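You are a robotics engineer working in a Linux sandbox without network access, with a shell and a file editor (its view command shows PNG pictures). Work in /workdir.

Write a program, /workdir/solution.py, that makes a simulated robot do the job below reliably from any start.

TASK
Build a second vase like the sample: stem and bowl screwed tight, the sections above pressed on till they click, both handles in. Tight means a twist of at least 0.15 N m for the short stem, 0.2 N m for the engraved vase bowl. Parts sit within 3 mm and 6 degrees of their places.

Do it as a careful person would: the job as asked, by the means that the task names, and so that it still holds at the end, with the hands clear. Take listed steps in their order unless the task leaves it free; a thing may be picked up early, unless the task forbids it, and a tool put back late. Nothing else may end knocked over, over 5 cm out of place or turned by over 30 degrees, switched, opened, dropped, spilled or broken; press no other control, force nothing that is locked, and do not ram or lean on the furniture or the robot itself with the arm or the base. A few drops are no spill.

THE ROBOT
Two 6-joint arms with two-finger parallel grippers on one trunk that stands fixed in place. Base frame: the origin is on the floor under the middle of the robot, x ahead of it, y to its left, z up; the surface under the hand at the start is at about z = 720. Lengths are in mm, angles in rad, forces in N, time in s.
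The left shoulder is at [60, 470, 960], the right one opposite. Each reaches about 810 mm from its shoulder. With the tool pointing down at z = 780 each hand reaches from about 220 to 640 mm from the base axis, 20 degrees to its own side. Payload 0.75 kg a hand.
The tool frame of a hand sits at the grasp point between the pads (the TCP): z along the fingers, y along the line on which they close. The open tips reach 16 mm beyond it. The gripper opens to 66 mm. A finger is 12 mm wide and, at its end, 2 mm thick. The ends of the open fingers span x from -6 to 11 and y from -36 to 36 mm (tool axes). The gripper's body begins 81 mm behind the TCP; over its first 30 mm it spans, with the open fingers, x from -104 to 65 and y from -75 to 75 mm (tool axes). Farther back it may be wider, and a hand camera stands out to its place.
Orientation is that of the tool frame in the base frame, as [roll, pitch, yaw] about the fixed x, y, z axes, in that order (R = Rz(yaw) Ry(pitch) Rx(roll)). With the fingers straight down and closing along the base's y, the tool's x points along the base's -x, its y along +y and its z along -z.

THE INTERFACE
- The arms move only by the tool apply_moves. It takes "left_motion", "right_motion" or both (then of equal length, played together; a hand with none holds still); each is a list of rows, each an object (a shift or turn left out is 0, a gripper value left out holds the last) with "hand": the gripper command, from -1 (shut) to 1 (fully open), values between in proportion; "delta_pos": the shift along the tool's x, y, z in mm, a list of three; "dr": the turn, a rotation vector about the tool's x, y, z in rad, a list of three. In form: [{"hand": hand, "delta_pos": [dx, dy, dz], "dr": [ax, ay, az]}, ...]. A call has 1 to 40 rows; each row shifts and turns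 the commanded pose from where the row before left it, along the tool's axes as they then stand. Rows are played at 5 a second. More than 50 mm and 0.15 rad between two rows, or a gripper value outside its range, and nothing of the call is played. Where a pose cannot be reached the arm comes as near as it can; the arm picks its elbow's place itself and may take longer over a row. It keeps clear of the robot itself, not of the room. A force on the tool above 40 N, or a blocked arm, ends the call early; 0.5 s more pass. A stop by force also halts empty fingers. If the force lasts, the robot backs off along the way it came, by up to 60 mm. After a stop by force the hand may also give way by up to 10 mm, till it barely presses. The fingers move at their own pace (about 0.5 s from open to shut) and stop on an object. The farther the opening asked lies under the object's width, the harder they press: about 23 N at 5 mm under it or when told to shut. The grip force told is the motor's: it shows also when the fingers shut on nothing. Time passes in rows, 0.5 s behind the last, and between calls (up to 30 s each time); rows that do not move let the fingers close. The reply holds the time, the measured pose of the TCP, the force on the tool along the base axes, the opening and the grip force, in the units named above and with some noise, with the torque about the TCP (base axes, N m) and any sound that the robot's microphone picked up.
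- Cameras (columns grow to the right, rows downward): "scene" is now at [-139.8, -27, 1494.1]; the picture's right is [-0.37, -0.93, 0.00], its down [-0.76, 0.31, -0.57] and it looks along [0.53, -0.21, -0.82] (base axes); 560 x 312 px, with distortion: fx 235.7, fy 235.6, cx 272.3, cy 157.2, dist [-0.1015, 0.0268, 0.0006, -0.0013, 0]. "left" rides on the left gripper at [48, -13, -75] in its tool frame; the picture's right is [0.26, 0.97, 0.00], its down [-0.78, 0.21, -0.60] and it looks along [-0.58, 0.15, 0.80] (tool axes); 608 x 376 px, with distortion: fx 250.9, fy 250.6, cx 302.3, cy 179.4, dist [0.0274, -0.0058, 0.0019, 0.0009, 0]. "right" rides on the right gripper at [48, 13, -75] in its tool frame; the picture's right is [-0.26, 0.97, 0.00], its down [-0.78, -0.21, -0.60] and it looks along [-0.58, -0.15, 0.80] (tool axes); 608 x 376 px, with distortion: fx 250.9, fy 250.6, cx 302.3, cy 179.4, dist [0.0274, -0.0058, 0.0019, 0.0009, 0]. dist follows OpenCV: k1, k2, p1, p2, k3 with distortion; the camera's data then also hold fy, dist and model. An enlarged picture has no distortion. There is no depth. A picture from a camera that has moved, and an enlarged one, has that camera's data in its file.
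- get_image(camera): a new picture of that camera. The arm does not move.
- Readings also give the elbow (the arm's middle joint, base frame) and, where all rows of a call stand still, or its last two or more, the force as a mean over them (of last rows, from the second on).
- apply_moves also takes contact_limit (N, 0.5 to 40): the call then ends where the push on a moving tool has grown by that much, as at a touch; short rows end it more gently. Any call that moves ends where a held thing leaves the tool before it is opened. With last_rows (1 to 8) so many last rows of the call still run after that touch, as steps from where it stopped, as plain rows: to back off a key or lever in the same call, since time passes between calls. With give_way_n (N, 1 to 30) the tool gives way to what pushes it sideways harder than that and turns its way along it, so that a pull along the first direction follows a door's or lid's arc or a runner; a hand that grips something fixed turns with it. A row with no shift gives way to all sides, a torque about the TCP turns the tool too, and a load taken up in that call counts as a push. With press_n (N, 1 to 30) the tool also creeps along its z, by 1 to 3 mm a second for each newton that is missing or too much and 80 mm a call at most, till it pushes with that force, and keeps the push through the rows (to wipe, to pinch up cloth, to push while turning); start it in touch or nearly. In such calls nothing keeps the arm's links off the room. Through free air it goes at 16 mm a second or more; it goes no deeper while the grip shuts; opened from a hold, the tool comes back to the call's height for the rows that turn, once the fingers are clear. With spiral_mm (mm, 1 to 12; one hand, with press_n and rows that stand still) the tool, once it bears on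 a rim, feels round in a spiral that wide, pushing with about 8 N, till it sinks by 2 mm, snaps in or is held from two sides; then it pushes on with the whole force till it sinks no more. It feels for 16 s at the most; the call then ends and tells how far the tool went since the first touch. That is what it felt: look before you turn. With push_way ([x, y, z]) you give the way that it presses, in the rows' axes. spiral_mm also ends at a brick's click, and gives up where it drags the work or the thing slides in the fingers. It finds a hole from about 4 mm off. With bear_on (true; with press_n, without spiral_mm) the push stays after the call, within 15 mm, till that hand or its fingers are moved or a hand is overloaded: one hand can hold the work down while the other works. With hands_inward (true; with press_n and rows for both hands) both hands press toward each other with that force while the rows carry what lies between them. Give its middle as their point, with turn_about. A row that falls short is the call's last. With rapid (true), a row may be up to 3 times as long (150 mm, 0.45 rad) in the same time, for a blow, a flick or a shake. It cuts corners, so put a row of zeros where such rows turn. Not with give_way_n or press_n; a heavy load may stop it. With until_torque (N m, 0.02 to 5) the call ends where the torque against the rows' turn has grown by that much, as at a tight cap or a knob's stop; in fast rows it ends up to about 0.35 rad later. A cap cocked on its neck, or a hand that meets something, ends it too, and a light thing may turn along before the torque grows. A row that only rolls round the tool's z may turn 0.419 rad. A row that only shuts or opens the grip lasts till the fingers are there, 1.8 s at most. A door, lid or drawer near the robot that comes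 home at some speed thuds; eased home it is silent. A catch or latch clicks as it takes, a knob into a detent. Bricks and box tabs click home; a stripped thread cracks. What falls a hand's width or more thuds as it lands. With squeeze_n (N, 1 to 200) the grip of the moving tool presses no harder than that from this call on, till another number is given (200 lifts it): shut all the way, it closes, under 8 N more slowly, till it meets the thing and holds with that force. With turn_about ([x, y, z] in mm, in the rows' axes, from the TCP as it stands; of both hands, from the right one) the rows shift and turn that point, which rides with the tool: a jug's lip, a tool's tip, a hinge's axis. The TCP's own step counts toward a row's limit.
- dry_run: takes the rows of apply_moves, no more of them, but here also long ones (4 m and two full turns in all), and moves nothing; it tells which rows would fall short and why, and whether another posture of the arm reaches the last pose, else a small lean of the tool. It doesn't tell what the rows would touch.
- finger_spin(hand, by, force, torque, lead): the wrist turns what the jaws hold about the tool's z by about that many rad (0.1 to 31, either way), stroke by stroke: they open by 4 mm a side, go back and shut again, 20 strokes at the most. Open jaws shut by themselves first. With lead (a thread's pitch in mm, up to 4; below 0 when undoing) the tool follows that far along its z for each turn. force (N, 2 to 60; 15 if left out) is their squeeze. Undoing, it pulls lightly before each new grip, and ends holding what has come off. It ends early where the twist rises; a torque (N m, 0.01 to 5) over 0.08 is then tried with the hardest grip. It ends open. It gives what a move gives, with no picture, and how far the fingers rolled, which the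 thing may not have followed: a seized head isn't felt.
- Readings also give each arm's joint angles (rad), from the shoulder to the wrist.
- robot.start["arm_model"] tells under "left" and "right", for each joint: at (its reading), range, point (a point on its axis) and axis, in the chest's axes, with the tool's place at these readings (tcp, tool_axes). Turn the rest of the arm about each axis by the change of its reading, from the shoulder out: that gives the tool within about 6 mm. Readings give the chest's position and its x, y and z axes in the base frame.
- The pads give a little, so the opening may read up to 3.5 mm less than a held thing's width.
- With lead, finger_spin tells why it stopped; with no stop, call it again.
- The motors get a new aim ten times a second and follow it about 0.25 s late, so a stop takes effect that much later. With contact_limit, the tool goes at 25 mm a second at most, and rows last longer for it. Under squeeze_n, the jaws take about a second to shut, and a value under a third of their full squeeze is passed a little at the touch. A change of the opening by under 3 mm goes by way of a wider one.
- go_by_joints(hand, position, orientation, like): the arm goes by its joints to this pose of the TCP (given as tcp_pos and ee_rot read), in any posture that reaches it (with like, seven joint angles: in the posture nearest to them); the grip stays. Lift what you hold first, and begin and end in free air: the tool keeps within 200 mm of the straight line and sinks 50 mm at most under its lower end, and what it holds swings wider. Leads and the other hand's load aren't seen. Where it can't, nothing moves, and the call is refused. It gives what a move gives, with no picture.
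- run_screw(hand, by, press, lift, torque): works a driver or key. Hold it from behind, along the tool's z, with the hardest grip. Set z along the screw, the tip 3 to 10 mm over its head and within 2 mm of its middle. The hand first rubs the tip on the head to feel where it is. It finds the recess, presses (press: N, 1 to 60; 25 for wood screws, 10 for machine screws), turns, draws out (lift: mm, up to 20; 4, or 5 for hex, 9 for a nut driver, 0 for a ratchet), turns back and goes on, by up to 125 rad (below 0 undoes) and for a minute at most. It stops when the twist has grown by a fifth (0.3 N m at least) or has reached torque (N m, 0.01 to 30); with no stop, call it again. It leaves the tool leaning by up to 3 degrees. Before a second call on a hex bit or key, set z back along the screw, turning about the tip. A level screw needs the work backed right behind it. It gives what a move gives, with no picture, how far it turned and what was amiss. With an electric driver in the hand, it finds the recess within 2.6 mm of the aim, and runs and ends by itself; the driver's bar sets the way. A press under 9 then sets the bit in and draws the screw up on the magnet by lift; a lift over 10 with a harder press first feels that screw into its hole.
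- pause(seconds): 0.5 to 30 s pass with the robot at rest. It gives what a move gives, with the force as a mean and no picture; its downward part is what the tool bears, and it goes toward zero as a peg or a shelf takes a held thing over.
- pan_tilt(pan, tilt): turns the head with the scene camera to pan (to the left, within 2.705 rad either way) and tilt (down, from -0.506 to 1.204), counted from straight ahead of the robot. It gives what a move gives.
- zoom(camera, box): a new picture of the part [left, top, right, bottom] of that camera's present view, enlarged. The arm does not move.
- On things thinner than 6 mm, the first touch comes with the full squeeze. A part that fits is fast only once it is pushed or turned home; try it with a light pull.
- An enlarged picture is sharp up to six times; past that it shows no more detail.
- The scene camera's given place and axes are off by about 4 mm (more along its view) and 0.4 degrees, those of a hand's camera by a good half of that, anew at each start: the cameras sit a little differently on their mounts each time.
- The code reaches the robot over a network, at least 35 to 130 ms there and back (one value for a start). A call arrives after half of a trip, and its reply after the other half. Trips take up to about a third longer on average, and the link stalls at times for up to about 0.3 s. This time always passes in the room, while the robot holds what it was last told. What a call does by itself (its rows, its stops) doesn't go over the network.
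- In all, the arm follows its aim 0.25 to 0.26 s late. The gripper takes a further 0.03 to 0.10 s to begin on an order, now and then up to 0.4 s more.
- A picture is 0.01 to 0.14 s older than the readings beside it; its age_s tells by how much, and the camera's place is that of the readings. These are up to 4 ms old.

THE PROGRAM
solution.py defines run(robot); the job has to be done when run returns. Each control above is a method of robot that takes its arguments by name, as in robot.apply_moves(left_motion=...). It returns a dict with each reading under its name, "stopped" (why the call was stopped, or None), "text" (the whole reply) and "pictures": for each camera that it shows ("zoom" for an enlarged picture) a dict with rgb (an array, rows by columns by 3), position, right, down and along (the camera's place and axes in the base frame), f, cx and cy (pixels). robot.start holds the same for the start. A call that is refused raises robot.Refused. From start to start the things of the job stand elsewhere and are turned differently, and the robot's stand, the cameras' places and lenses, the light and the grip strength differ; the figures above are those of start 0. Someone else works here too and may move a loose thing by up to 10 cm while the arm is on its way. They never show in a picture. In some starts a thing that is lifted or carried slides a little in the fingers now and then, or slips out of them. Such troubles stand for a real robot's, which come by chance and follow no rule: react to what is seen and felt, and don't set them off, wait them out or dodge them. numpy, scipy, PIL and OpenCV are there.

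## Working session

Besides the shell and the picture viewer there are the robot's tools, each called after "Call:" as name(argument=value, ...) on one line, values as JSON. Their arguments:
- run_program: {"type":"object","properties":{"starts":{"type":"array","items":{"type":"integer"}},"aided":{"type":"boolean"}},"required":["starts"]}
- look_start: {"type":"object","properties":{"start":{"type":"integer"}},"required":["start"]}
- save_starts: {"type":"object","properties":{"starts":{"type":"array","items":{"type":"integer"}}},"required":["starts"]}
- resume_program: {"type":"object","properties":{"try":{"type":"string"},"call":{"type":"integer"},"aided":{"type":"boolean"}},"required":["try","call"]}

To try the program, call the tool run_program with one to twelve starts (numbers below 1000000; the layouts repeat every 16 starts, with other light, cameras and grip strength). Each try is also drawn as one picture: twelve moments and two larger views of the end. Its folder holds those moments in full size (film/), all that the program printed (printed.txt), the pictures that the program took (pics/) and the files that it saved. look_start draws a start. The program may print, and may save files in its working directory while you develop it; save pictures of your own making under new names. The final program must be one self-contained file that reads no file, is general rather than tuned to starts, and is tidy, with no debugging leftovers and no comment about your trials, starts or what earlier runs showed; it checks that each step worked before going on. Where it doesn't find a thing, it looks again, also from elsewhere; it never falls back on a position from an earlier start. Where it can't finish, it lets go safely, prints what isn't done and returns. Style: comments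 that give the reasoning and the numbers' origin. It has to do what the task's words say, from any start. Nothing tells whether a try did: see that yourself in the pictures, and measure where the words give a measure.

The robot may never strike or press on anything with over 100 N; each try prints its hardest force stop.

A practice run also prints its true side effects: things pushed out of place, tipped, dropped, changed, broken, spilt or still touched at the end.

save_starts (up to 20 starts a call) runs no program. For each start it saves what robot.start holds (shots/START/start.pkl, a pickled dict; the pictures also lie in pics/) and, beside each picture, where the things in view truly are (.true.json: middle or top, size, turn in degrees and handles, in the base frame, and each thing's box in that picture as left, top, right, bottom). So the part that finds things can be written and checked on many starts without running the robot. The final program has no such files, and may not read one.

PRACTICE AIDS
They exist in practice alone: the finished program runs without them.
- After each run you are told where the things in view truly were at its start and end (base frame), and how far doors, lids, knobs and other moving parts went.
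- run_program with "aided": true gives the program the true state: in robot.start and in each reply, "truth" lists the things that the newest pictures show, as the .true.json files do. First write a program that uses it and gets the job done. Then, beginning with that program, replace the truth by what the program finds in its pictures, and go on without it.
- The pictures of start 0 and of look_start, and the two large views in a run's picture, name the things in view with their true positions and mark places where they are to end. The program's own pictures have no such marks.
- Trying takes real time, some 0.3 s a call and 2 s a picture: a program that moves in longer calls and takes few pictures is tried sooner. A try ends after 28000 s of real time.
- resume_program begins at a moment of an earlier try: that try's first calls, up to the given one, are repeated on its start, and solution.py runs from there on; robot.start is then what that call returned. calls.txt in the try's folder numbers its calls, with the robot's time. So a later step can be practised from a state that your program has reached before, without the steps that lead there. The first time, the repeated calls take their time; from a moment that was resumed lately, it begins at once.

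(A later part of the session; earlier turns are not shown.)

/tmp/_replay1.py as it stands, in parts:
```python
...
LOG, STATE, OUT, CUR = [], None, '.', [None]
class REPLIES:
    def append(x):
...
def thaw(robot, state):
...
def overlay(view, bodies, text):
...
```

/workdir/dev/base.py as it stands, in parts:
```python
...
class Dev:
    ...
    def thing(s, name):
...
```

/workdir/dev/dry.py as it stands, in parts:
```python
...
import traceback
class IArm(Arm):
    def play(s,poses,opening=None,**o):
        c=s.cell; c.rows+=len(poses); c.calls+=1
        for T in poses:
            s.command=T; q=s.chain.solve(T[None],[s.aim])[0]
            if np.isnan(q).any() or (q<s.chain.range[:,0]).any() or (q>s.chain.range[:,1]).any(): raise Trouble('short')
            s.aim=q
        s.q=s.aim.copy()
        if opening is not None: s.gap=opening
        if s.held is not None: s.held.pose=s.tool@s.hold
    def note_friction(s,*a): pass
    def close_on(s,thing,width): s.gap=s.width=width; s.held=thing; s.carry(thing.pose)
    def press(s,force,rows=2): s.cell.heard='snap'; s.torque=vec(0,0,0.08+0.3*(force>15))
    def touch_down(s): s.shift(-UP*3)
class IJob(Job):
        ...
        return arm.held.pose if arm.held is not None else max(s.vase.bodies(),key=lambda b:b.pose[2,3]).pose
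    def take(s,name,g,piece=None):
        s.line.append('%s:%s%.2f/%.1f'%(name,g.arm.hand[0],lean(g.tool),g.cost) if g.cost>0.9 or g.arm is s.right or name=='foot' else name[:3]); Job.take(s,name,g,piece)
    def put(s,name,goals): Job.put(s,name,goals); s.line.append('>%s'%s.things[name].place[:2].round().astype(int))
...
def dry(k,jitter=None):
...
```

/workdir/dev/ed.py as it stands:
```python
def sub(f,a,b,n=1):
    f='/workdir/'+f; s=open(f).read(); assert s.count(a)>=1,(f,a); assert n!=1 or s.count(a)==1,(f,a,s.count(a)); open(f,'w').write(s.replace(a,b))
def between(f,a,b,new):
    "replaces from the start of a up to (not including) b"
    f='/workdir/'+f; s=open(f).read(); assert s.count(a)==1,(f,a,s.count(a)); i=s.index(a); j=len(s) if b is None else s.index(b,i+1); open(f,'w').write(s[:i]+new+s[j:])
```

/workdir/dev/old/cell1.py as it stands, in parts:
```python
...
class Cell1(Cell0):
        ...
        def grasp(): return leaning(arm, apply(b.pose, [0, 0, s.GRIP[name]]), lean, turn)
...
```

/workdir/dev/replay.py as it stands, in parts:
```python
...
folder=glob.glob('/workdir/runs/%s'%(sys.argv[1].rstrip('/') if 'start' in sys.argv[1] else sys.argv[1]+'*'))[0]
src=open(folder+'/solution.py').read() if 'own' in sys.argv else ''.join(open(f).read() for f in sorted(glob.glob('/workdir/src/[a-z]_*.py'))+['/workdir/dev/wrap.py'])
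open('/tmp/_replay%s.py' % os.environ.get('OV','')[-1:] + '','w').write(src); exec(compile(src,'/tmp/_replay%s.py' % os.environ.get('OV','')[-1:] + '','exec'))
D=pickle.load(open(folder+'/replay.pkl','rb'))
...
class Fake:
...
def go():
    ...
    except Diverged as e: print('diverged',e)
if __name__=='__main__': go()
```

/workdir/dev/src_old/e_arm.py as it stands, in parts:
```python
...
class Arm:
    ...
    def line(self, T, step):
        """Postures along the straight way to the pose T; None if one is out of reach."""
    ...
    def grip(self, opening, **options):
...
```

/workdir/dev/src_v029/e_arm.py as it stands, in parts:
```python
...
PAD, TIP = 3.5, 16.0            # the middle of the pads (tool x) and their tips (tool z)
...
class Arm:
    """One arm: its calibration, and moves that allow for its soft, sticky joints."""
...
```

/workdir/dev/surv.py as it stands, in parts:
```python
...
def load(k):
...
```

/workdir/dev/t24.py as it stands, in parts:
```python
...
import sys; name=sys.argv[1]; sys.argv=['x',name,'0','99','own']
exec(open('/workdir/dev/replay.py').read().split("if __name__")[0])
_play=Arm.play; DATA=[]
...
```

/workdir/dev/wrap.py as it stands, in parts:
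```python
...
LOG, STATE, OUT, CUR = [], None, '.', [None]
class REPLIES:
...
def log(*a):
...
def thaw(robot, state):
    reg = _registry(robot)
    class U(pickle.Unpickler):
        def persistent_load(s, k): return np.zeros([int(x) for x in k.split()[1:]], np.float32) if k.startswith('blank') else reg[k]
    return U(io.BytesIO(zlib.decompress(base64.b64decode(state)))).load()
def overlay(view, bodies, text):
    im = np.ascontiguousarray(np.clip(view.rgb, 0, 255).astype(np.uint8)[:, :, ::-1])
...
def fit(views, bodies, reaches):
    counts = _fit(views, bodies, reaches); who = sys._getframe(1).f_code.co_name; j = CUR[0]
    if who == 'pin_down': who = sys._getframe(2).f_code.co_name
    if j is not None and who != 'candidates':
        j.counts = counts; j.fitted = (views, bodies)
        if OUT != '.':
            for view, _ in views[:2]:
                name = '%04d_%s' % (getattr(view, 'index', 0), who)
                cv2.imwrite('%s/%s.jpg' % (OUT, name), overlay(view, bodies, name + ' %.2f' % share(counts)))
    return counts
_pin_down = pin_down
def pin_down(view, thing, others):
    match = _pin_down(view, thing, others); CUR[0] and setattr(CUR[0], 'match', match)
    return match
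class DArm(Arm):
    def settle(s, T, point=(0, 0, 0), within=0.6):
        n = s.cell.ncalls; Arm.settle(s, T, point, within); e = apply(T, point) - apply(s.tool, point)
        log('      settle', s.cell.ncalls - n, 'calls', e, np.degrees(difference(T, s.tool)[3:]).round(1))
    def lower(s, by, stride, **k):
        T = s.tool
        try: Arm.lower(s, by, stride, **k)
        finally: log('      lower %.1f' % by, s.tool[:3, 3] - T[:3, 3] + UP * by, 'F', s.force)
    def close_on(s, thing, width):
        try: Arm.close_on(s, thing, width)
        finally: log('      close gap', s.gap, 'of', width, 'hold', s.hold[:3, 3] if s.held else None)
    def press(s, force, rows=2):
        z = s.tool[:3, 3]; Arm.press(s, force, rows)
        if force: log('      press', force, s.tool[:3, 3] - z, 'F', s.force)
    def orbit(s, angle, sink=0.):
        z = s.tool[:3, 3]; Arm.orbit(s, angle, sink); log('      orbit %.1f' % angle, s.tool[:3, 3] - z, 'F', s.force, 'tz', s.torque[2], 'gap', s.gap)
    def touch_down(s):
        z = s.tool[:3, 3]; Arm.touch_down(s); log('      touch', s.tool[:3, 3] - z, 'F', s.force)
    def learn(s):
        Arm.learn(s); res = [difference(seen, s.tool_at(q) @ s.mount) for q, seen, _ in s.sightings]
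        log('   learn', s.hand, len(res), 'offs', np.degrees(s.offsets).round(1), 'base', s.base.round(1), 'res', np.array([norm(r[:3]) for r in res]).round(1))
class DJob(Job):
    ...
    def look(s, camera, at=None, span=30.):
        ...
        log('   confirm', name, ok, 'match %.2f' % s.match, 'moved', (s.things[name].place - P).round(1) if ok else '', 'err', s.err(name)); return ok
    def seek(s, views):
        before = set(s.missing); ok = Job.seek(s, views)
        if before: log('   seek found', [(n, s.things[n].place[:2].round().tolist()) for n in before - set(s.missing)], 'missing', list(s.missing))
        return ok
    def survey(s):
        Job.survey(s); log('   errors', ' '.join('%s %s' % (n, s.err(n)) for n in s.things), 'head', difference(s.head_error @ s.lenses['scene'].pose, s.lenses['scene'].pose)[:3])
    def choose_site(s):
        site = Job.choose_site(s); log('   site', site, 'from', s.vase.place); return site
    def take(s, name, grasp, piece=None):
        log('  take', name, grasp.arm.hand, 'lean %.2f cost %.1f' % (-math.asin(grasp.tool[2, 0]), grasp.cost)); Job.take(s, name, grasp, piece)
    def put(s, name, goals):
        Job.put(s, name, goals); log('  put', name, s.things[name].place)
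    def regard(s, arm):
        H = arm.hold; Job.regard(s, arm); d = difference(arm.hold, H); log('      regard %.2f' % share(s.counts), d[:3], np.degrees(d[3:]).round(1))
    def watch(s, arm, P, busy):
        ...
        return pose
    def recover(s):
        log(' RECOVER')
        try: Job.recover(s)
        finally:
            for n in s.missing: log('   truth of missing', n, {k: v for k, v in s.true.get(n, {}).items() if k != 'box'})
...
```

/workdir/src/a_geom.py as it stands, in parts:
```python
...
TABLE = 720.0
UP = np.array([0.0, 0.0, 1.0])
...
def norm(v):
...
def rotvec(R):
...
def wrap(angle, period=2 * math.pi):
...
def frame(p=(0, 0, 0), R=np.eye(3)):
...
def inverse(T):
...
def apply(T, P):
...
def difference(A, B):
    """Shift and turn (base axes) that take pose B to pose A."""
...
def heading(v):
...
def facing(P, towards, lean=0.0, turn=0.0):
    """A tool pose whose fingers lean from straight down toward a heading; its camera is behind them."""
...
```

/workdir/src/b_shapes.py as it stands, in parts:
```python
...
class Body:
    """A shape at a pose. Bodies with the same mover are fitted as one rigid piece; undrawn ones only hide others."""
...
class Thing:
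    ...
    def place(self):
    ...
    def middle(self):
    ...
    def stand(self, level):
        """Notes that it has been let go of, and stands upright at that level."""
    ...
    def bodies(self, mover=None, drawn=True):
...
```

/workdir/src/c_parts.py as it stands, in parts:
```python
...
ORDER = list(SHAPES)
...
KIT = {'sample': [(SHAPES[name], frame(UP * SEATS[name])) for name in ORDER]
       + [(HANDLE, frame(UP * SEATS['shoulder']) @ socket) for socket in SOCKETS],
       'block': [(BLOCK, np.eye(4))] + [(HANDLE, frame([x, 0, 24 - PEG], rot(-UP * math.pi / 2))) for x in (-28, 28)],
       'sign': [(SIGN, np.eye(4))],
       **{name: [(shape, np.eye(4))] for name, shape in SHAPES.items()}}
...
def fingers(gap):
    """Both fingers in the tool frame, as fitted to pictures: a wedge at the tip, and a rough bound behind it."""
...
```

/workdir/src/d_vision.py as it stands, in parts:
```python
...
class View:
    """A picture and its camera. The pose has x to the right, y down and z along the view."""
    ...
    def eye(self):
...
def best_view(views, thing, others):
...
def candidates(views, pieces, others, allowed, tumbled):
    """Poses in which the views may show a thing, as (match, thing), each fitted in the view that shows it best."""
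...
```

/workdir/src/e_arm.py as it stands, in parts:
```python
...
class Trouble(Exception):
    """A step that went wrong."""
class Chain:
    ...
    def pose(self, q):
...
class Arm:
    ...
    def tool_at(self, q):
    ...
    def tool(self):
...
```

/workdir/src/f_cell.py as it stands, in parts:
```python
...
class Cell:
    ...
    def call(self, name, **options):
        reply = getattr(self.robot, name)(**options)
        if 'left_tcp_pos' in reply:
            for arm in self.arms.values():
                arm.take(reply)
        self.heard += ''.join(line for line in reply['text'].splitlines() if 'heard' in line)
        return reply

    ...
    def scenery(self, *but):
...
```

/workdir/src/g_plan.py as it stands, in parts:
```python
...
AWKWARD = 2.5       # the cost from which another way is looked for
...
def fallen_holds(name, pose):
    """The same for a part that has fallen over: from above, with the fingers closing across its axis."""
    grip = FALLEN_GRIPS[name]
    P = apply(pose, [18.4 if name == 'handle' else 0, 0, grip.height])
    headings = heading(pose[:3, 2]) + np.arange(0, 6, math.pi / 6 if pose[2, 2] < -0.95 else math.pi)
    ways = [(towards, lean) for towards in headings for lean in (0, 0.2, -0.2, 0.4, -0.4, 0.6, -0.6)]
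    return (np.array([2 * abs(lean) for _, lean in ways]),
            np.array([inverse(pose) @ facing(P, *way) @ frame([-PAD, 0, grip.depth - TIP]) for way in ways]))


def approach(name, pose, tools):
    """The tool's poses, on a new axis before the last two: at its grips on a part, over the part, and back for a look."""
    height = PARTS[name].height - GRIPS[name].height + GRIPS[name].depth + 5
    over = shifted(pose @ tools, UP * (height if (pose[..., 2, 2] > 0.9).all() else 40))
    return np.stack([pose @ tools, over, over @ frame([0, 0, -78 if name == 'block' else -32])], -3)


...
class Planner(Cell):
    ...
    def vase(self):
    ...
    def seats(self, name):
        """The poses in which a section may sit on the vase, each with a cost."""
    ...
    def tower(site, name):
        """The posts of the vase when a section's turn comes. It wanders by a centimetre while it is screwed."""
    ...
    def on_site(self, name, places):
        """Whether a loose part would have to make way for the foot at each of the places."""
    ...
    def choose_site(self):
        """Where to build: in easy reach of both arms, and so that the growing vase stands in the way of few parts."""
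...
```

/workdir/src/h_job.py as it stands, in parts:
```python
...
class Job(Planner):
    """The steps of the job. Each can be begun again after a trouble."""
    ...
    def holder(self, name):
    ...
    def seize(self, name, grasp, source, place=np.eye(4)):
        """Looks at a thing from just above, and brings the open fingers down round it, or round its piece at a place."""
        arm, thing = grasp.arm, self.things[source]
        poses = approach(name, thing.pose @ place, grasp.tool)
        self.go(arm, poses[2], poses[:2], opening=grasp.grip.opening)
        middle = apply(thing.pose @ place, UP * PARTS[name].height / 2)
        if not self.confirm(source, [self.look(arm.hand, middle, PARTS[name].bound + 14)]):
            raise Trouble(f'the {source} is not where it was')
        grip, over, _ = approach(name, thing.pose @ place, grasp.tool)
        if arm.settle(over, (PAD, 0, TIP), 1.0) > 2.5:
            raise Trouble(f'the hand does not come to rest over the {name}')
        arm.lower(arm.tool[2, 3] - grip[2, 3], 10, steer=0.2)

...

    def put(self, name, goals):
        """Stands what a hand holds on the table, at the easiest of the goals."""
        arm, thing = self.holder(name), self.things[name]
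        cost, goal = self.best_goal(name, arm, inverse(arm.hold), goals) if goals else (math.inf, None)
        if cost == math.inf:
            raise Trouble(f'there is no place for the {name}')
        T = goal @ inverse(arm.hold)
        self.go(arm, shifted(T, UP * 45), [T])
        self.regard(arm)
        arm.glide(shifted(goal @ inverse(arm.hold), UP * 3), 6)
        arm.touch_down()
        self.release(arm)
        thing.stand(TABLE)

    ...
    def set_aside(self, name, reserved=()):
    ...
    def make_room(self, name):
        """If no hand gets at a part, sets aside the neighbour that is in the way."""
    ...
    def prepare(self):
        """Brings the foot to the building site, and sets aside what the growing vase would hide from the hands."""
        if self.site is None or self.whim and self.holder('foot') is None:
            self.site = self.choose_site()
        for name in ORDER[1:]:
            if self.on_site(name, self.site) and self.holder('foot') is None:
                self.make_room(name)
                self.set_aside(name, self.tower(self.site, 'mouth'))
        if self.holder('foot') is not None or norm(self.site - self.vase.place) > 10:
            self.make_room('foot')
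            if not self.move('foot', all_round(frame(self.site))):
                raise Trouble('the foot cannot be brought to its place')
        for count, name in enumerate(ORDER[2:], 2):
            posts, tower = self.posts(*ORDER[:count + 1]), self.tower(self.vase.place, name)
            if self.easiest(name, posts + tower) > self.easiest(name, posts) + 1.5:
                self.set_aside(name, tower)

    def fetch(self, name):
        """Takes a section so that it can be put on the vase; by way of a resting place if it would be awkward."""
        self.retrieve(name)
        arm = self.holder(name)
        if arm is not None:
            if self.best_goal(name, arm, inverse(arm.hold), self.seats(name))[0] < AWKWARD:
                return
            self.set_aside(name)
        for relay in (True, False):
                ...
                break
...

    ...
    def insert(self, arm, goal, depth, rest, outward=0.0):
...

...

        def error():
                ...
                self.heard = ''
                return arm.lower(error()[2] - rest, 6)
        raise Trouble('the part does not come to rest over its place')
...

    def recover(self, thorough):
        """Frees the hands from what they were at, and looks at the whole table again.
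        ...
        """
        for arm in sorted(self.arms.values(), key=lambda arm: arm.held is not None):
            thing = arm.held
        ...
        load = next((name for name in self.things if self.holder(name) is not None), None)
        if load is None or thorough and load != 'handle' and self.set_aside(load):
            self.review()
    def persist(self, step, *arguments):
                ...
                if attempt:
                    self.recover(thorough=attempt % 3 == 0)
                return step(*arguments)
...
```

```bash
cd /workdir/dev && cat off.py && python3 - <<'P'
from ed import *
sub('src/h_job.py', "return arm.lower(error()[2] - rest, 6)", "return arm.lower(error()[2] - rest, 2.5)")
sub('src/h_job.py', "self.seats(name))[0] < AWKWARD:\n                return", "self.seats(name))[0] < 2 * AWKWARD:\n                return")
between('src/h_job.py', "        if self.site is None or self.whim and self.holder('foot') is None:", "            self.make_room('foot')", '''        self.site = self.choose_site()
        for name in ORDER[1:]:
            if self.on_site(name, self.site):
                self.make_room(name)
                self.set_aside(name, self.tower(self.site, 'mouth'))
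        if norm(self.site - self.vase.place) > 10:
''')
between('src/h_job.py', "    def recover(self, thorough):", "        for arm in sorted(", '''    def recover(self, keep):
        """Frees the hands from what they were at, and looks at the whole table again.

        keep: loads with which the step goes on without that look. Others are stood down; a handle cannot stand.
        """
''')
sub('src/h_job.py', "if load is None or thorough and load != 'handle' and self.set_aside(load):", "if load is None or load not in (*keep, 'handle') and self.set_aside(load):")
sub('src/h_job.py', "self.recover(thorough=attempt % 3 == 0)", "self.recover(keep=arguments if attempt % 3 else ())")
sub('src/h_job.py', '''        arm, thing = grasp.arm, self.things[source]
''', '''        arm, thing = grasp.arm, self.things[source]
        if arm.held is not None:
            raise Trouble(f'the {arm.hand} hand is not free')
''')
between('src/g_plan.py', "    return (np.array([2 * abs(lean) for _, lean in ways]),", "\n\ndef approach", '''    tools = np.array([inverse(pose) @ facing(P, *way) @ frame([-PAD, 0, grip.depth - TIP]) for way in ways])
    return np.where(tools[:, 2, 2] > -0.35, [2 * abs(lean) for _, lean in ways], math.inf), tools
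''')

# ---- the development wrapper
between('dev/wrap.py', "class DArm(Arm):", "    def press(s, force", '''class DArm(Arm):
    def take(s, reply):
        Arm.take(s, reply); s.force = np.array(reply[s.hand + '_wrist_force'])
    def settle(s, T, point=(0, 0, 0), within=0.6):
        n = s.cell.ncalls; r = Arm.settle(s, T, point, within); e = apply(T, point) - apply(s.tool, point)
        log('      settle', s.cell.ncalls - n, 'calls', e, np.degrees(difference(T, s.tool)[3:]).round(1), 'elbow %.2f' % s.q[2]); return r
    def lower(s, by, stride, **k):
        T = s.tool
        try: Arm.lower(s, by, stride, **k)
        finally: log('      lower %.1f' % by, s.tool[:3, 3] - T[:3, 3] + UP * by, 'F', s.force)
    def close_on(s, thing, width, squeeze=FULL):
        try: Arm.close_on(s, thing, width, squeeze)
        finally: log('      close gap', s.gap, 'of', width, 'hold', s.hold[:3, 3] if s.held else None)
    def skim(s, goal, posts):
        path = Arm.skim(s, goal, posts)
        if path is None: log('      skim none')
        else:
            z = (s.tool_at(path) @ s.hold)[:, 2, 3] - TABLE; log('      skim', len(path), 'load height %.0f max %.0f end %.0f' % (z[0], z.max(), z[-1]))
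        return path
''')
between('dev/wrap.py', "    def seek(s, views):", "    def survey(s):", '''    def seek(s, views):
        before = set(s.missing); Job.seek(s, views)
        if before: log('   seek found', [(n, s.things[n].middle.round().tolist(), 'tilt %.0f' % math.degrees(math.acos(min(s.things[n].pose[2, 2], 1)))) if len(before) < 5 else n for n in before - set(s.missing)], 'missing', list(s.missing))
    def examine(s, name):
        log('  examine', name, {k: v for k, v in s.true.get(name, {}).items() if k in ('centre', 'tilt', 'yaw')}); Job.examine(s, name)
    def lug_error(s):
        e = Job.lug_error(s); log('   lug error %.2f' % e); return e
    def meeting(s, name, giver, hold, gap):
        r = Job.meeting(s, name, giver, hold, gap)
        if giver.held is not None: log('   meeting cost %.1f' % r[0], r[1] is not None and r[1][:3, 3], r[1] is not None and r[1][:3, 2])
        return r
    def hand_over(s, name):
        log('  hand_over', name, 'from', s.holder(name).hand); Job.hand_over(s, name)
''')
between('dev/wrap.py', "    def take(s, name, grasp, piece=None):", "    def put(s", '''    def seize(s, name, grasp, *a):
        log('  take', name, grasp.arm.hand, 'lean %.2f cost %.1f' % (-math.asin(grasp.tool[2, 0]), grasp.cost)); Job.seize(s, name, grasp, *a)
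''')
sub('dev/wrap.py', "    def recover(s):\n        log(' RECOVER')\n        try: Job.recover(s)", "    def recover(s, keep):\n        log(' RECOVER')\n        try: Job.recover(s, keep)")
sub('dev/wrap.py', "    match = _pin_down(view, thing, others); CUR[0] and setattr(CUR[0], 'match', match)\n    return match\n", '''    match = _pin_down(view, thing, others); CUR[0] and setattr(CUR[0], 'match', match)
    if sys._getframe(2).f_code.co_name == 'draw_handle': log('      block match %.2f' % match, 'z %.0f' % (thing.place[2] - TABLE))
    return match
_track = track
def track(view, bodies, P, reach):
    match, motion = _track(view, bodies, P, reach)
    if sys._getframe(1).f_code.co_name == 'hand_over': log('      track %.2f' % match, apply(motion, P) - P, np.degrees(rotvec(motion[:3, :3])).round(1))
    return match, motion
''')
sub('dev/wrap.py', "    if who == 'pin_down': who", "    if who in ('pin_down', 'track'): who")
sub('dev/wrap.py', "    if j is not None and who != 'candidates':", "    if j is not None and who not in ('candidates', 'lug_error'):")
sub('dev/wrap.py', "    return U(io.BytesIO(zlib.decompress(base64.b64decode(state)))).load()\n", '''    job = U(io.BytesIO(zlib.decompress(base64.b64decode(state)))).load()
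    if not hasattr(job, 'outline'):
        job.outline = ConvexHull([p[:2] for p in job.vacated] + [t.place[:2] for t in job.things.values()]) if job.step else None
    for a in job.arms.values(): a.__dict__.setdefault('shut', False); a.__dict__.setdefault('force', np.zeros(3))
    return job
''')
P
cd /workdir; dev/build.sh dev/wrap.py; dev/build.sh
```

```text
from layouts import *
import time
TN={'block':'handle block','sample':'sample vase','sign':'sample sign'}
class Fake:
    class Refused(Exception): pass
    def __init__(s,k): s.start=pickle.load(open('/workdir/shots/%d/start.pkl'%k,'rb'))
def offline(k,cls=Planner):
    c=cls(Fake(k)); L=layout(k); c.missing={}
    if 'sample sign' not in L: L['sample sign']=dict(centre=np.array(L['sample vase']['centre'])+[-80,-20,0],yaw=-90)
    for n in KIT:
        t=L[TN.get(n,n)]; c.things[n]=Thing(KIT[n],frame([*t['centre'][:2],TABLE],rot(UP*math.radians(t['yaw']+90*(n=='sign')))))
    for arm in c.arms.values():
        side=np.sign(arm.chain.shoulder[1]); arm.q=arm.reach(facing([280,500*side,1080],0.13*side,0.1))
    return c
def lean(h): return -math.asin(h[2,0])
2527 solution.py
2334 solution.py
```

```bash
cd /workdir/dev && python3 - <<'P'
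from ed import *
sub('dev/off.py', "    for arm in c.arms.values():\n", "    c.outline=ConvexHull([t.place[:2] for t in c.things.values()])\n    for arm in c.arms.values():\n")
sub('dev/dry.py', "    def close_on(s,thing,width): s.gap", '''    def skim(s,goal,posts):
        path=Arm.skim(s,goal,posts)
        if path is None: s.cell.line.append('(noskim)')
        else:
            z=(s.tool_at(path)@s.hold)[:,2,3]-TABLE
            if z.max()>max(z[0],z[-1])+5: s.cell.line.append('(^%.0f/%.0f)'%(z.max(),z[-1]))
        return path
    def close_on(s,thing,width,squeeze=0): s.gap''')
sub('dev/dry.py', "    def take(s,name,g,piece=None):", "    def lug_error(s): return 0.0\n    def seize(s,name,g,*a):")
sub('dev/dry.py', "Job.take(s,name,g,piece)", "Job.seize(s,name,g,*a)")
sub('dev/dry.py', "class IArm(Arm):", '''import layouts
G=Job.seize.__globals__
G['pin_down']=lambda view,thing,others: 1.0*(thing.place[2]<TABLE+5)
G['track']=lambda *a: (1.0,np.eye(4))
class IArm(Arm):''')
P
export OMP_NUM_THREADS=1 OPENBLAS_NUM_THREADS=1; head -5 layouts.py lib.py; (timeout 560 python3 dry.py 0 1 2 3 4 5 6 7 > /tmp/d0.txt 2>&1 &  timeout 560 python3 dry.py 8 9 10 11 12 13 14 15 > /tmp/d1.txt 2>&1; wait); cat /tmp/d0.txt /tmp/d1.txt
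```

```text
==> layouts.py <==
from lib import *
def layout(k):
    out={}; 
    for f in sorted(glob.glob('/workdir/shots/%d/pics/*.true.json'%k)):
        d=json.load(open(f)); d=d if isinstance(d,list) else d.get('things',d)

==> lib.py <==
import os,glob,sys,pickle,json
_src=''.join(open(f).read() for f in sorted(glob.glob('/workdir/src/[a-z]_*.py')))
exec(compile(_src,'/workdir/dev/_all.py','exec')); open('/workdir/dev/_all.py','w').write(_src)
sys.path.insert(0,'/workdir/dev')
from mont import mont
0 foot:l0.30/0.6 >[393 116] bea (^73/65) (w240,0.44) stem:r0.60/1.8 (w240,0.44) (w270,0.44) bowl:r0.60/1.5 (^99/94) (w240,0.44) band:l-0.20/1.0 (^150/140) mou >[569 220] shoulder:l0.45/1.5 (^163/156) collar:r0.72/1.8 nec knop:r0.72/2.1 mou (^278/272) handle:r0.52/0.6 turn3.1 block:r-0.00/1.9 >[ 465 -196] handle:r0.52/0.6 block:r-0.00/1.2 >[ 493 -246] | 20s cpu, 412 calls 3929 rows
1 foot:l0.60/1.8 (^58/45) >[390 116] nec >[490 216] bead:r0.60/4.4 >[375 -67] bea (^73/65) (w240,0.44) ste (w240,0.44) (w270,0.44) bowl:r0.60/1.8 (^99/94) (w240,0.44) band:l-0.00/0.9 (^150/140) sho (^163/156) col nec knop:r0.72/2.3 mouth:l0.72/2.0 (^278/272) handle:r0.52/0.7 turn3.1 handle:r0.52/1.7 | 20s cpu, 395 calls 3620 rows
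2 ban >[481 124] foot:l0.30/0.7 (^71/45) >[352  91] bead:r0.30/1.1 (^99/65) (w270,0.44) ste (w240,0.44) (w270,0.44) bowl:r0.30/1.2 (^99/94) (w270,0.44) (w270,0.44) ban (^150/140) sho (^163/156) collar:l0.30/2.3 nec kno mou (^278/272) handle:r0.52/0.4 turn3.1 handle:r0.52/0.4 | 20s cpu, 380 calls 3315 rows
3 bea >[440 192] foot:l-0.00/0.0 (^58/45) >[299  86] bea (^73/65) (w270,0.44) ste bowl:r0.15/0.8 (^117/94) (w270,0.44) (w270,0.44) ban (^150/140) sho (^163/156) col nec kno mou (^278/272) handle:r0.52/0.4 turn3.1 handle:r0.42/0.4 | 19s cpu, 372 calls 2977 rows
4 foot:r0.45/1.0 (^74/45) >[375 104] nec >[355 300] bead:r0.45/1.4 (^73/65) (w240,0.56) ste (w240,0.44) (w270,0.44) bowl:r0.45/0.9 (^99/94) (w240,0.44) ban (^150/140) shoulder:l0.45/1.5 (^163/156) col nec knop:r0.60/1.9 mou (^278/272) handle:r0.52/0.7 turn3.1 handle:r0.42/0.9 | 20s cpu, 385 calls 3599 rows
5 foot:l-0.00/0.0 (^65/45) >[311  62] bead:r0.15/0.6 (^121/65) (w270,0.44) ste (w270,0.44) bow (^99/94) ban (^150/140) sho (^163/156) col nec kno mou (^278/272) handle:r0.52/0.5 turn3.1 handle:r0.42/1.7 | 20s cpu, 361 calls 3028 rows
6 mou >[293 232] foot:r0.30/0.7 (^75/45) >[281 104] bead:r-0.20/1.2 (^82/65) (w240,0.56) ste (w270,0.44) bowl:r0.30/0.6 (^99/94) (w270,0.44) (w270,0.44) band:l0.45/1.0 (^150/140) sho (^163/156) col nec knop:r0.60/1.8 mou (^278/272) handle:r0.52/0.7 turn3.1 handle:r0.52/0.8 | 21s cpu, 384 calls 3677 rows
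7 foot:l-0.00/0.0 >[357  86] knop:l-0.00/1.6 >[353 213] bea (^73/65) (w240,0.56) ste (w240,0.44) (w270,0.44) bow (^99/94) (w270,0.44) ban (^150/140) sho (^163/156) col nec kno mou (^278/272) handle:r0.52/0.5 turn3.1 handle:r0.42/0.6 | 22s cpu, 377 calls 3099 rows
8 foot:l-0.00/0.0 >[352 110] kno >[478 141] bea (^73/65) (w240,0.44) ste (w240,0.44) (w270,0.44) bow (^99/94) (w270,0.44) ban (^150/140) sho (^163/156) col nec kno mou (^278/272) handle:r0.52/0.6 turn3.1 handle:r0.52/0.6 | 17s cpu, 376 calls 2992 rows
9 ste >[361 233] col >[495 127] foot:r0.45/1.0 (^63/45) >[368 108] kno >[543 187] bea (^73/65) (w240,0.44) ste (w270,0.44) bowl:r0.60/3.4 >[448  56] bow (^99/94) ban (^150/140) sho (^163/156) col nec kno mou (^278/272) handle:r0.52/0.6 turn3.1 handle:r0.52/0.7 | 21s cpu, 419 calls 3454 rows
10 foot:l-0.00/0.0 >[389 110] col >[353 249] bead:l-0.40/1.5 (^73/65) (w240,0.44) ste (w240,0.44) (w270,0.44) bow (^99/94) (w240,0.44) ban (^150/140) sho (^163/156) col neck:l-0.20/1.0 kno mou (^278/272) handle:r0.52/0.7 turn3.1 handle:r0.52/0.8 | 23s cpu, 379 calls 3273 rows
11 ban (^80/45) >[492 343] foot:l0.15/0.3 (^62/45) >[339 106] bead:r0.15/1.5 >[433  -5] bea (^73/65) (w240,0.44) ste (w270,0.44) bow (^99/94) (w240,0.44) (w270,0.44) ban (^150/140) sho (^163/156) col nec knop:r0.60/1.9 mou (^278/272) block:r-0.00/1.7 >[387  -2] handle:r0.52/0.4 turn3.1 handle:r0.52/0.4 block:r-0.00/1.7 >[ 447 -158] | 26s cpu, 418 calls 3632 rows
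12 foot:l-0.00/0.0 >[330  88] bea (^73/65) (w270,0.44) ste bow (^99/94) ban (^150/140) sho (^163/156) col nec kno mou (^278/272) handle:r0.52/0.5 turn3.1 handle:r0.42/0.6 | 17s cpu, 358 calls 2776 rows
13 ban >[425 161] foot:r0.15/0.3 >[317  68] bea (^73/65) (w240,0.44) stem:r0.15/0.3 (w240,0.44) (w270,0.44) bowl:r0.15/0.4 (^99/94) (w270,0.44) (w270,0.44) ban (^150/140) sho (^163/156) col nec kno mou (^278/272) handle:r0.52/0.8 turn3.1 handle:r0.52/0.8 | 20s cpu, 383 calls 3462 rows
14 foot:l0.30/1.2 (^109/45) >[317 106] shoulder:l-0.20/1.5 (^70/45) >[281 306] bead:l-0.40/2.0 (^73/65) (w300,0.44) ste bow (^99/94) ban (^150/140) sho (^163/156) col nec knop:r-0.40/2.9 >[293 -19] kno mou (^278/272) handle:r0.52/0.7 turn3.1 handle:r0.42/1.6 | 21s cpu, 392 calls 3321 rows
15 nec >[305 208] foot:l-0.00/0.0 >[293  48] bead:r-0.00/0.0 (^73/65) (w270,0.44) ste (w270,0.44) bowl:r0.15/0.3 (w270,0.44) (w270,0.44) ban (^150/140) sho (^163/156) collar:l-0.40/1.7 nec kno mou (^278/272) handle:r0.52/0.7 turn3.1 handle:r0.52/0.8 | 21s cpu, 380 calls 3321 rows
```

```bash
cd /workdir; export OMP_NUM_THREADS=1 OPENBLAS_NUM_THREADS=1; ls runs | tail -20; (OV=/tmp/ov1 timeout 500 python3 dev/replay.py 029_start14 0 > /tmp/r1.txt 2>&1 & OV=/tmp/ov2 timeout 500 python3 dev/replay.py 029_start4 0 > /tmp/r2.txt 2>&1; wait); cat /tmp/r1.txt /tmp/ov1/log.txt | cut -c1-330; cat /tmp/r2.txt; grep -v learn /tmp/ov2/log.txt | cut -c1-330; grep -n "TROUBLE\|STEP\|truth of" runs/029_start6/log.txt | cut -c1-200
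```

```text
029_start11
029_start13
029_start14
029_start2
029_start3
029_start4
029_start6
029_start7
029_start8
029_start9
030_start1
030_start10
030_start11
030_start2
030_start3
030_start4
030_start6
030_start7
030_start8
030_start9
stopped
  51  166 END real 41 cpu 37
   0    0 STEP 0 find the kit real 0
  13   17    seek found ['sign', 'band', 'stem', 'mouth', 'shoulder', 'knop', 'collar', 'block', 'bowl', 'sample', 'neck'] missing ['foot', 'bead']
  15   35    learn left 1 offs [ 1.2  0.3 -0.2 -0.7  1.5  0.5] base [-3.2 -4.9  0.2] res [0.1]
  17   41    learn left 2 offs [ 1.4  0.9 -1.4 -0.8  1.9  0.9] base [-6.9  0.3 -2.1] res [1.4 1.4]
  19   50    learn left 3 offs [ 0.8  0.5 -0.6 -1.   1.6  0.4] base [-8.8 -4.5 -1.6] res [2.  1.5 0.5]
  21   55    learn left 4 offs [-0.1  0.1  0.5 -0.9  0.7 -0.5] base [-11.6 -10.9   1.2] res [2.6 1.5 0.9 1.8]
  23   60    learn left 5 offs [-0.1  0.2  0.5 -0.8  0.7 -0.5] base [-11.7 -10.5   1.5] res [2.6 1.7 0.9 2.  1. ]
  25   65    learn left 6 offs [-0.   0.3  0.4 -0.8  0.7 -0.5] base [-11.6 -10.1   1.9] res [2.3 1.8 1.  2.1 1.  1.9]
  29   82    learn right 1 offs [ 1.3 -1.1  1.5  1.7 -3.7 -0.9] base [-10.9 -11.9  -1.2] res [0.4]
  31   87    learn right 2 offs [ 0.8 -0.6  0.4  2.1 -3.2 -1.5] base [-14.6 -11.8  -2.4] res [1.3 0.6]
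  33   94    learn right 3 offs [ 0.1 -0.3  0.2  2.  -3.4 -2.1] base [-22.5 -10.8  -1.1] res [0.5 1.3 1.9]
  35  102    learn right 4 offs [ 0.5 -0.4  0.3  1.9 -3.5 -1.5] base [-19.  -12.7  -1.3] res [0.9 1.5 1.9 0.8]
  37  112    learn right 5 offs [ 0.2 -0.4  0.3  2.  -3.4 -1.9] base [-20.7 -11.5  -1.8] res [0.2 1.3 2.2 0.8 2.6]
  39  117    learn right 6 offs [ 0.4 -0.3  0.1  1.9 -3.4 -1.6] base [-20.3 -13.   -2. ] res [0.6 1.4 1.7 0.9 3.3 1.3]
  41  129    learn left 6 offs [-0.1  0.3  0.2 -0.9  0.9 -0.5] base [-12.1 -10.    1.9] res [1.6 0.5 1.3 0.8 0.4 0.8]
  41  129    learn right 6 offs [ 0.1 -0.4  0.3  1.9 -3.5 -2. ] base [-21.9 -11.2  -1. ] res [0.4 1.6 0.7 1.1 1.7 1.3]
  41  129    seek found [('bead', [214.0, 204.0, 723.0], 'tilt 0')] missing ['foot']
  43  144    seek found [] missing ['foot']
  45  148    seek found [] missing ['foot']
  47  154    seek found [] missing ['foot']
  49  159    seek found [] missing ['foot']
  51  166    seek found [('foot', [216.0, 342.0, 740.0], 'tilt 0')] missing []
  51  166    errors sample [-14.3  -7.8] block [-14.9  -6.7] sign [-16.2  -7. ] neck [-15.1  -6. ] stem [-14.7  -5.9] band [-14.4  -4.8] collar [-14.2  -5.6] knop [-15.7  -6.6] bowl [-15.1  -5.7] mouth [-14.3  -5.7] shoulder [-14.7  -5.6] bead [-14.2  -4.5] foot [-7.9 -9.8] head [-6.3   0.67  0.32]
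  51  166 END real 41 cpu 37
stopped
  38  117 END real 34 cpu 33
   0    0 STEP 0 find the kit real 0
  12   19    seek found ['sign', 'mouth', 'band', 'sample', 'stem', 'shoulder', 'bowl', 'block', 'knop', 'collar', 'bead', 'neck'] missing ['foot']
  38  117    seek found [('foot', [549.0, -61.0, 743.0], 'tilt 0')] missing []
  38  117    errors sample [ 5.3 -2.1] block [ 4.4 -1.2] sign [ 4.8 -2.4] stem [7.1 0.3] knop [ 5.8 -1.3] bowl [ 5.9 -1.4] band [6.3 1.2] collar [8.9 0.6] neck [6.2 2.2] bead [ 5.5 -0.8] mouth [6.4 1.7] shoulder [ 8.1 -0.1] foot [ 7. -1.] head [0.96 0.26 0.92]
  38  117 END real 34 cpu 33
1:   0    0 STEP 0 find the kit real 0
19:  39  124 STEP 1 prepare the site real 206
37:  84  213 STEP 2 put on the bead real 312
56: 156  310 STEP 3 put on the stem real 453
63: 172  349  TROUBLE the left arm stopped: stopped in row 11 (left hand): the held thing left the tool; the commanded pose is now the measured one play < send < follow < travel < go < come_over
93: 223  517    truth of missing stem {'name': 'short stem', 'centre': [370.0, 60.0, 733.0], 'size': [28.0, 28.0, 40.0], 'yaw': 167.0, 'tilt': 98, 'foot_top_z': [711.0, 756.0]}
115: 250  606  TROUBLE the stem is not where it was take < take < fetch < add < logged
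143: 297  773    truth of missing stem {'name': 'short stem', 'centre': [370.0, 60.0, 733.0], 'size': [28.0, 28.0, 40.0], 'yaw': 167.0, 'tilt': 98, 'foot_top_z': [711.0, 756.0]}
172: 343  930    truth of missing stem {'name': 'short stem', 'centre': [370.0, 60.0, 733.0], 'size': [28.0, 28.0, 40.0], 'yaw': 167.0, 'tilt': 98, 'foot_top_z': [711.0, 756.0]}
201: 390 1085    truth of missing stem {'name': 'short stem', 'centre': [370.0, 60.0, 733.0], 'size': [28.0, 28.0, 40.0], 'yaw': 167.0, 'tilt': 98, 'foot_top_z': [711.0, 756.0]}
```

```bash
cd /workdir; for d in runs/029_*; do echo -n "$d "; grep "learn" $d/log.txt | tail -2 | sed 's/.*base//; s/res.*//' | tr '\n' ' '; grep errors $d/log.txt | sed 's/.*stem/stem/' | cut -c1-20; done
```

```text
runs/029_start1  [-5.3 -5.4  1. ]   [ 6.1 -8.2  5. ]  stem [ 2.4 -8.4] ban
runs/029_start10  [9.5 1.  5. ]   [ 9.8  3.8 -1.4]  stem [5.8 7. ] colla
runs/029_start11  [-3.5 -8.1  0.2]   [ 3.9 -2.8 -0.1]  stem [ 1.1 -2.9] col
runs/029_start13  [-5.8 -2.9  7.3]   [ 0.2  2.7 -4.3]  stem [-4.5 -0.5] ban
runs/029_start14  [-12.1 -10.    2. ]   [-21.9 -11.2  -1. ]  stem [-14.8  -5.9] b
runs/029_start2  [9.7 5.8 5.1]   [-10.5   0.5  -0.6]  stem [-2.2  0.3] kno
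runs/029_start3  [ 7.2 -3.6  3.7]   [-1.4 -1.6 -0.5]  stem [2.8 0.8] colla
runs/029_start4  [1.8 3.1 5.2]   [-6.6  0.5  1.2]  stem [7.1 0.3] knop 
runs/029_start6  [-1.  -3.2  1. ]   [-0.9 -4.7  1.9]  stem [-7.1 -5.9] nec
runs/029_start7  [-5.8  0.7  5. ]   [-5.4  4.5 -2.6]  stem [0.7 2.2] band 
runs/029_start8  [ 5.9 12.3  5.7]   [-6.9 10.6  5.2]  stem [-1.2  4.5] foo
runs/029_start9  [-4.5 -5.6  4.1]   [-3.4 -2.   1.4]  stem [-2.3 -2.9] ban
```

```bash
cd /workdir/dev && python3 - <<'P'
from ed import *
between('src/f_cell.py', "        self.head_error = head.motion\n", "        for arm in self.arms.values():\n            refitted", '''        # So far the head alone has told where the robot stands among the things; the arms' readings are as good.
        back = frame(-0.6 * (self.left.base + self.right.base) / 2 * [1, 1, 0])
        self.head_error = back @ head.motion
        for thing, mover in movers.items():
            thing.pose = back @ mover.motion @ thing.pose
        for view in overview + [view for _, _, view in shots]:
            view.pose = back @ view.pose
''')
P
cd /workdir; sed -n 56,125p runs/029_start6/log.txt | cut -c1-220; python3 - <<'P'
import pickle
with open('/workdir/runs/029_start6/replay.stream','rb') as g:
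    out=[]
    while g.peek(1):
        n,name,r=pickle.load(g)
        if 170<=n<=255: out.append('%d:%s'%(n,name if name=='apply_moves' or isinstance(r,str) else name+str(list(r['pictures']))+str([round(x) for x in list(r['pictures'].values())[0]['position']] if r['pictures'] else '')))
print(' '.join(o for o in out if 'apply' not in o))
P
```

```text
 156  310 STEP 3 put on the stem real 453
 156  310   take stem left lean -0.00 cost 0.0
 161  332    confirm stem True match 0.69 moved [0.1 0.8 0.5] err [-7. -5.]
 164  336       settle 3 calls [-0.37  0.53 -2.28] [0.2 0.1 0.2]
 168  341       lower 36.7 [-1.85  2.8   0.33] F [-1.5  4.3  1.5]
 169  343       close gap 27.1 of 26.7 hold [ 0.92  0.21 26.84]
 171  348 # apply_moves stopped in row 11 (left hand): the held thing left the tool; the commanded pose is now the measured one
 172  349  TROUBLE the left arm stopped: stopped in row 11 (left hand): the held thing left the tool; the commanded pose is now the measured one play < send < follow < travel < go < come_over
 172  349  RECOVER
 182  362    confirm sample True match 0.50 moved [-0.9  0.7  1.2] err [-8.3 -7.3]
 182  362    confirm block True match 0.72 moved [-0.5  0.4  1.2] err [-8.  -6.2]
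 182  362    confirm sign True match 1.04 moved [-0.4  0.1  0.3] err [-9.6 -6.5]
 182  362    confirm stem False match 0.00 moved  err 
 182  362    confirm neck True match 0.69 moved [0.1 0.4 0.4] err [-7.6 -5.9]
 182  362    confirm band True match 0.83 moved [-0.2  0.2  0.7] err [-7.6 -6.1]
 182  362    confirm bowl True match 0.79 moved [-0.6  0.2  0.9] err [-6.6 -6.6]
 182  362    confirm foot True match 0.71 moved [-2.6  2.   0.6] err [-7.1 -5.2]
 182  362    confirm collar True match 0.69 moved [-0.2  0.1  0. ] err [-7.4 -6.4]
 182  362    confirm shoulder True match 0.65 moved [ 0.2 -0.2 -0. ] err [-6.9 -5.2]
 182  362    confirm mouth True match 0.71 moved [-2.2  0.3  0.7] err [-7.3 -5.7]
 182  362    seek found [] missing ['stem']
 185  374    seek found [] missing ['stem']
 187  377    seek found [] missing ['stem']
 189  381    seek found [] missing ['stem']
 193  398    seek found [] missing ['stem']
 196  412    seek found [] missing ['stem']
 198  419    seek found [] missing ['stem']
 202  438    seek found [] missing ['stem']
 205  452    seek found [] missing ['stem']
 207  455    seek found [] missing ['stem']
 209  458    seek found [] missing ['stem']
 212  471    seek found [] missing ['stem']
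 214  480    seek found [] missing ['stem']
 216  489    seek found [] missing ['stem']
 219  501    seek found [] missing ['stem']
 221  508    seek found [] missing ['stem']
 223  517    seek found [] missing ['stem']
 223  517    truth of missing stem {'name': 'short stem', 'centre': [370.0, 60.0, 733.0], 'size': [28.0, 28.0, 40.0], 'yaw': 167.0, 'tilt': 98, 'foot_top_z': [711.0, 756.0]}
 223  517  RECOVER
 231  523    confirm sample True match 0.50 moved [ 0.1 -0.1 -0.2] err [-8.2 -7.3]
 231  523    confirm block True match 0.72 moved [-0.  0.  0.] err [-8.  -6.2]
 231  523    confirm sign True match 1.04 moved [-0.  0.  0.] err [-9.6 -6.5]
 231  523    confirm neck True match 0.62 moved [ 0.1  0.  -0.1] err [-7.6 -5.9]
 231  523    confirm band True match 0.81 moved [ 0. -0.  0.] err [-7.6 -6.2]
 231  523    confirm bowl True match 0.79 moved [-0.   0.   0.1] err [-6.7 -6.6]
 231  523    confirm foot True match 0.71 moved [ 0.1 -0.  -0.1] err [-7.  -5.2]
 231  523    confirm collar True match 0.65 moved [-0.   0.   0.1] err [-7.4 -6.4]
 231  523    confirm shoulder True match 0.65 moved [ 0.   0.  -0.1] err [-6.8 -5.2]
 231  523    confirm mouth True match 0.64 moved [ 0.1  0.1 -0.2] err [-7.2 -5.6]
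 231  523    seek found [] missing ['stem']
 233  534    seek found [] missing ['stem']
 235  540    seek found [] missing ['stem']
 237  546    seek found [] missing ['stem']
 239  555    seek found [] missing ['stem']
 243  574    seek found [] missing ['stem']
 246  590    seek found [] missing ['stem']
 248  597    seek found [('stem', [364.0, 55.0])] missing []
 248  597   take stem left lean -0.00 cost 0.2
 250  606    confirm stem False match 0.08 moved  err 
 250  606  TROUBLE the stem is not where it was take < take < fetch < add < logged
 250  606  RECOVER
 259  623    confirm sample True match 0.50 moved [-0.  0. -0.] err [-8.2 -7.3]
 259  623    confirm block True match 0.71 moved [ 0.  -0.1 -0. ] err [-8.  -6.3]
 259  623    confirm sign True match 1.04 moved [ 0. -0. -0.] err [-9.6 -6.5]
 259  623    confirm neck True match 0.65 moved [-0.1 -0.   0.1] err [-7.6 -5.9]
 259  623    confirm band True match 0.82 moved [ 0.  0. -0.] err [-7.6 -6.1]
 259  623    confirm bowl True match 0.79 moved [-0.1  0.1  0.1] err [-6.8 -6.5]
 259  623    confirm foot True match 0.70 moved [-0.1  0.   0.1] err [-7.1 -5.2]
 259  623    confirm collar True match 0.67 moved [ 0. -0. -0.] err [-7.4 -6.4]
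 259  623    confirm shoulder True match 0.64 moved [-0.  0.  0.] err [-6.9 -5.2]
172:go_by_joints[] 177:zoom['zoom'][-131, 4, 1499] 178:zoom['zoom'][-131, 4, 1499] 179:zoom['zoom'][-131, 4, 1499] 180:zoom['zoom'][-131, 4, 1499] 181:zoom['zoom'][-131, 4, 1499] 182:zoom['zoom'][-131, 4, 1499] 185:get_image['right'][277, -18, 951] 187:get_image['right'][337, -56, 946] 189:get_image['right'][403, -96, 966] 193:get_image['left'][255, 126, 924] 196:get_image['right'][275, -321, 958] 198:get_image['right'][296, -10, 963] 202:get_image['left'][320, 149, 939] 205:get_image['right'][281, -317, 960] 207:get_image['right'][265, -320, 963] 209:get_image['right'][232, -324, 968] 212:get_image['left'][266, 97, 932] 214:get_image['left'][514, 186, 939] 216:get_image['left'][386, 150, 944] 219:get_image['right'][333, -480, 955] 221:get_image['right'][174, -183, 997] 223:get_image['right'][325, -510, 943] 226:zoom['zoom'][-131, 4, 1499] 227:zoom['zoom'][-131, 4, 1499] 228:zoom['zoom'][-131, 4, 1499] 229:zoom['zoom'][-131, 4, 1499] 230:zoom['zoom'][-131, 4, 1499] 231:zoom['zoom'][-131, 4, 1499] 233:get_image['right'][353, -140, 997] 235:get_image['right'][345, -194, 949] 237:get_image['right'][237, -87, 961] 239:get_image['right'][332, -66, 931] 243:get_image['left'][282, 179, 936] 246:get_image['right'][284, -69, 942] 248:get_image['right'][274, -241, 989] 250:zoom['zoom'][328, 85, 882] 254:zoom['zoom'][-131, 4, 1499] 255:zoom['zoom'][-131, 4, 1499]
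```

```bash
cd /workdir/dev && cat > t27.py <<'P'
import sys; sys.argv=['x','029_start6','3']
exec(open('/workdir/dev/replay.py').read().replace("if __name__=='__main__': go()",""))
n,state=D['states'][3]; job=CUR[0]=thaw(Fake(n),state); OUT='/tmp/ov'; shutil.rmtree(OUT,ignore_errors=True); os.makedirs(OUT)
def view(k):
    r=[r for r in D['replies'] if r[0]==k][0][2]; name,p=list(r['pictures'].items())[0]; p={**p,'rgb':cv2.imdecode(p['rgb'],1)}
    cam='scene' if p['position'][2]>1400 else name if name!='zoom' else 'left'
    v=View(p,None,job.greys[cam]); v.index=k
    if cam=='scene': v.pose=job.head_error@v.pose
    else:
        arm=job.arms[cam]; 
        last=[x for x in D['replies'] if x[0]<=k and not isinstance(x[2],str) and 'left_tcp_pos' in x[2]][-1][2]; arm.take(last)
        v.pose=arm.tool@arm.mount; v.fingers=[Body(fingers(arm.gap),inverse(arm.mount))]
    return v
stem=job.things.pop('stem'); others=job.scenery()
for ks in ([177,178,179,180,181,182],[250],[193],[202],[212],[198]):
    t=time.time(); vs=[view(k) for k in ks]
    c=sorted(candidates(vs,KIT['stem'],others,job.searched,True),key=lambda m:-m[0])
    print(ks,'%.1fs'%(time.time()-t),[('%.2f'%m,th.middle.round().tolist(),round(math.degrees(math.acos(min(th.pose[2,2],1)))),round(math.degrees(heading(th.pose[:3,2])))) for m,th in c[:4]])
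    if c:
        v=best_view(vs,c[0][1],others); cv2.imwrite('/tmp/ov/%d.jpg'%ks[0],overlay(v,c[0][1].bodies(),str(ks[0])))
P
python3 t27.py; python3 mont.py /tmp/ov/*.jpg -c 3
```

```text
[177, 178, 179, 180, 181, 182] 4.0s [('0.58', [266.0, 116.0, 740.0], 0, -65), ('0.57', [447.0, -301.0, 733.0], 97, -7), ('0.52', [262.0, 115.0, 735.0], 76, -166), ('0.51', [451.0, -303.0, 733.0], 97, -25)]
[250] 2.8s [('0.74', [363.0, 54.0, 733.0], 98, -110), ('0.51', [366.0, 63.0, 735.0], 82, 70), ('0.39', [363.0, 54.0, 733.0], 78, -116), ('0.14', [364.0, 56.0, 732.0], 80, 46)]
[193] 2.4s [('0.40', [439.0, -291.0, 733.0], 117, -128), ('0.34', [440.0, -292.0, 733.0], 109, 3), ('0.32', [449.0, -291.0, 733.0], 109, -25), ('0.16', [454.0, -292.0, 734.0], 78, 3)]
[202] 2.3s [('0.61', [363.0, 54.0, 733.0], 98, -109), ('0.44', [217.0, -74.0, 733.0], 110, -108), ('0.39', [366.0, 63.0, 735.0], 82, 70), ('0.22', [297.0, 109.0, 732.0], 100, -53)]
[212] 1.8s [('0.64', [363.0, 54.0, 733.0], 95, -111), ('0.57', [290.0, 111.0, 735.0], 102, -29), ('0.47', [286.0, 115.0, 733.0], 98, -13), ('0.47', [283.0, 116.0, 734.0], 70, 152)]
[198] 2.2s [('0.50', [221.0, -73.0, 739.0], 0, 72), ('0.35', [262.0, 91.0, 733.0], 101, 109), ('0.26', [281.0, 259.0, 736.0], 78, 25), ('0.20', [281.0, 247.0, 733.0], 102, -47)]
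```

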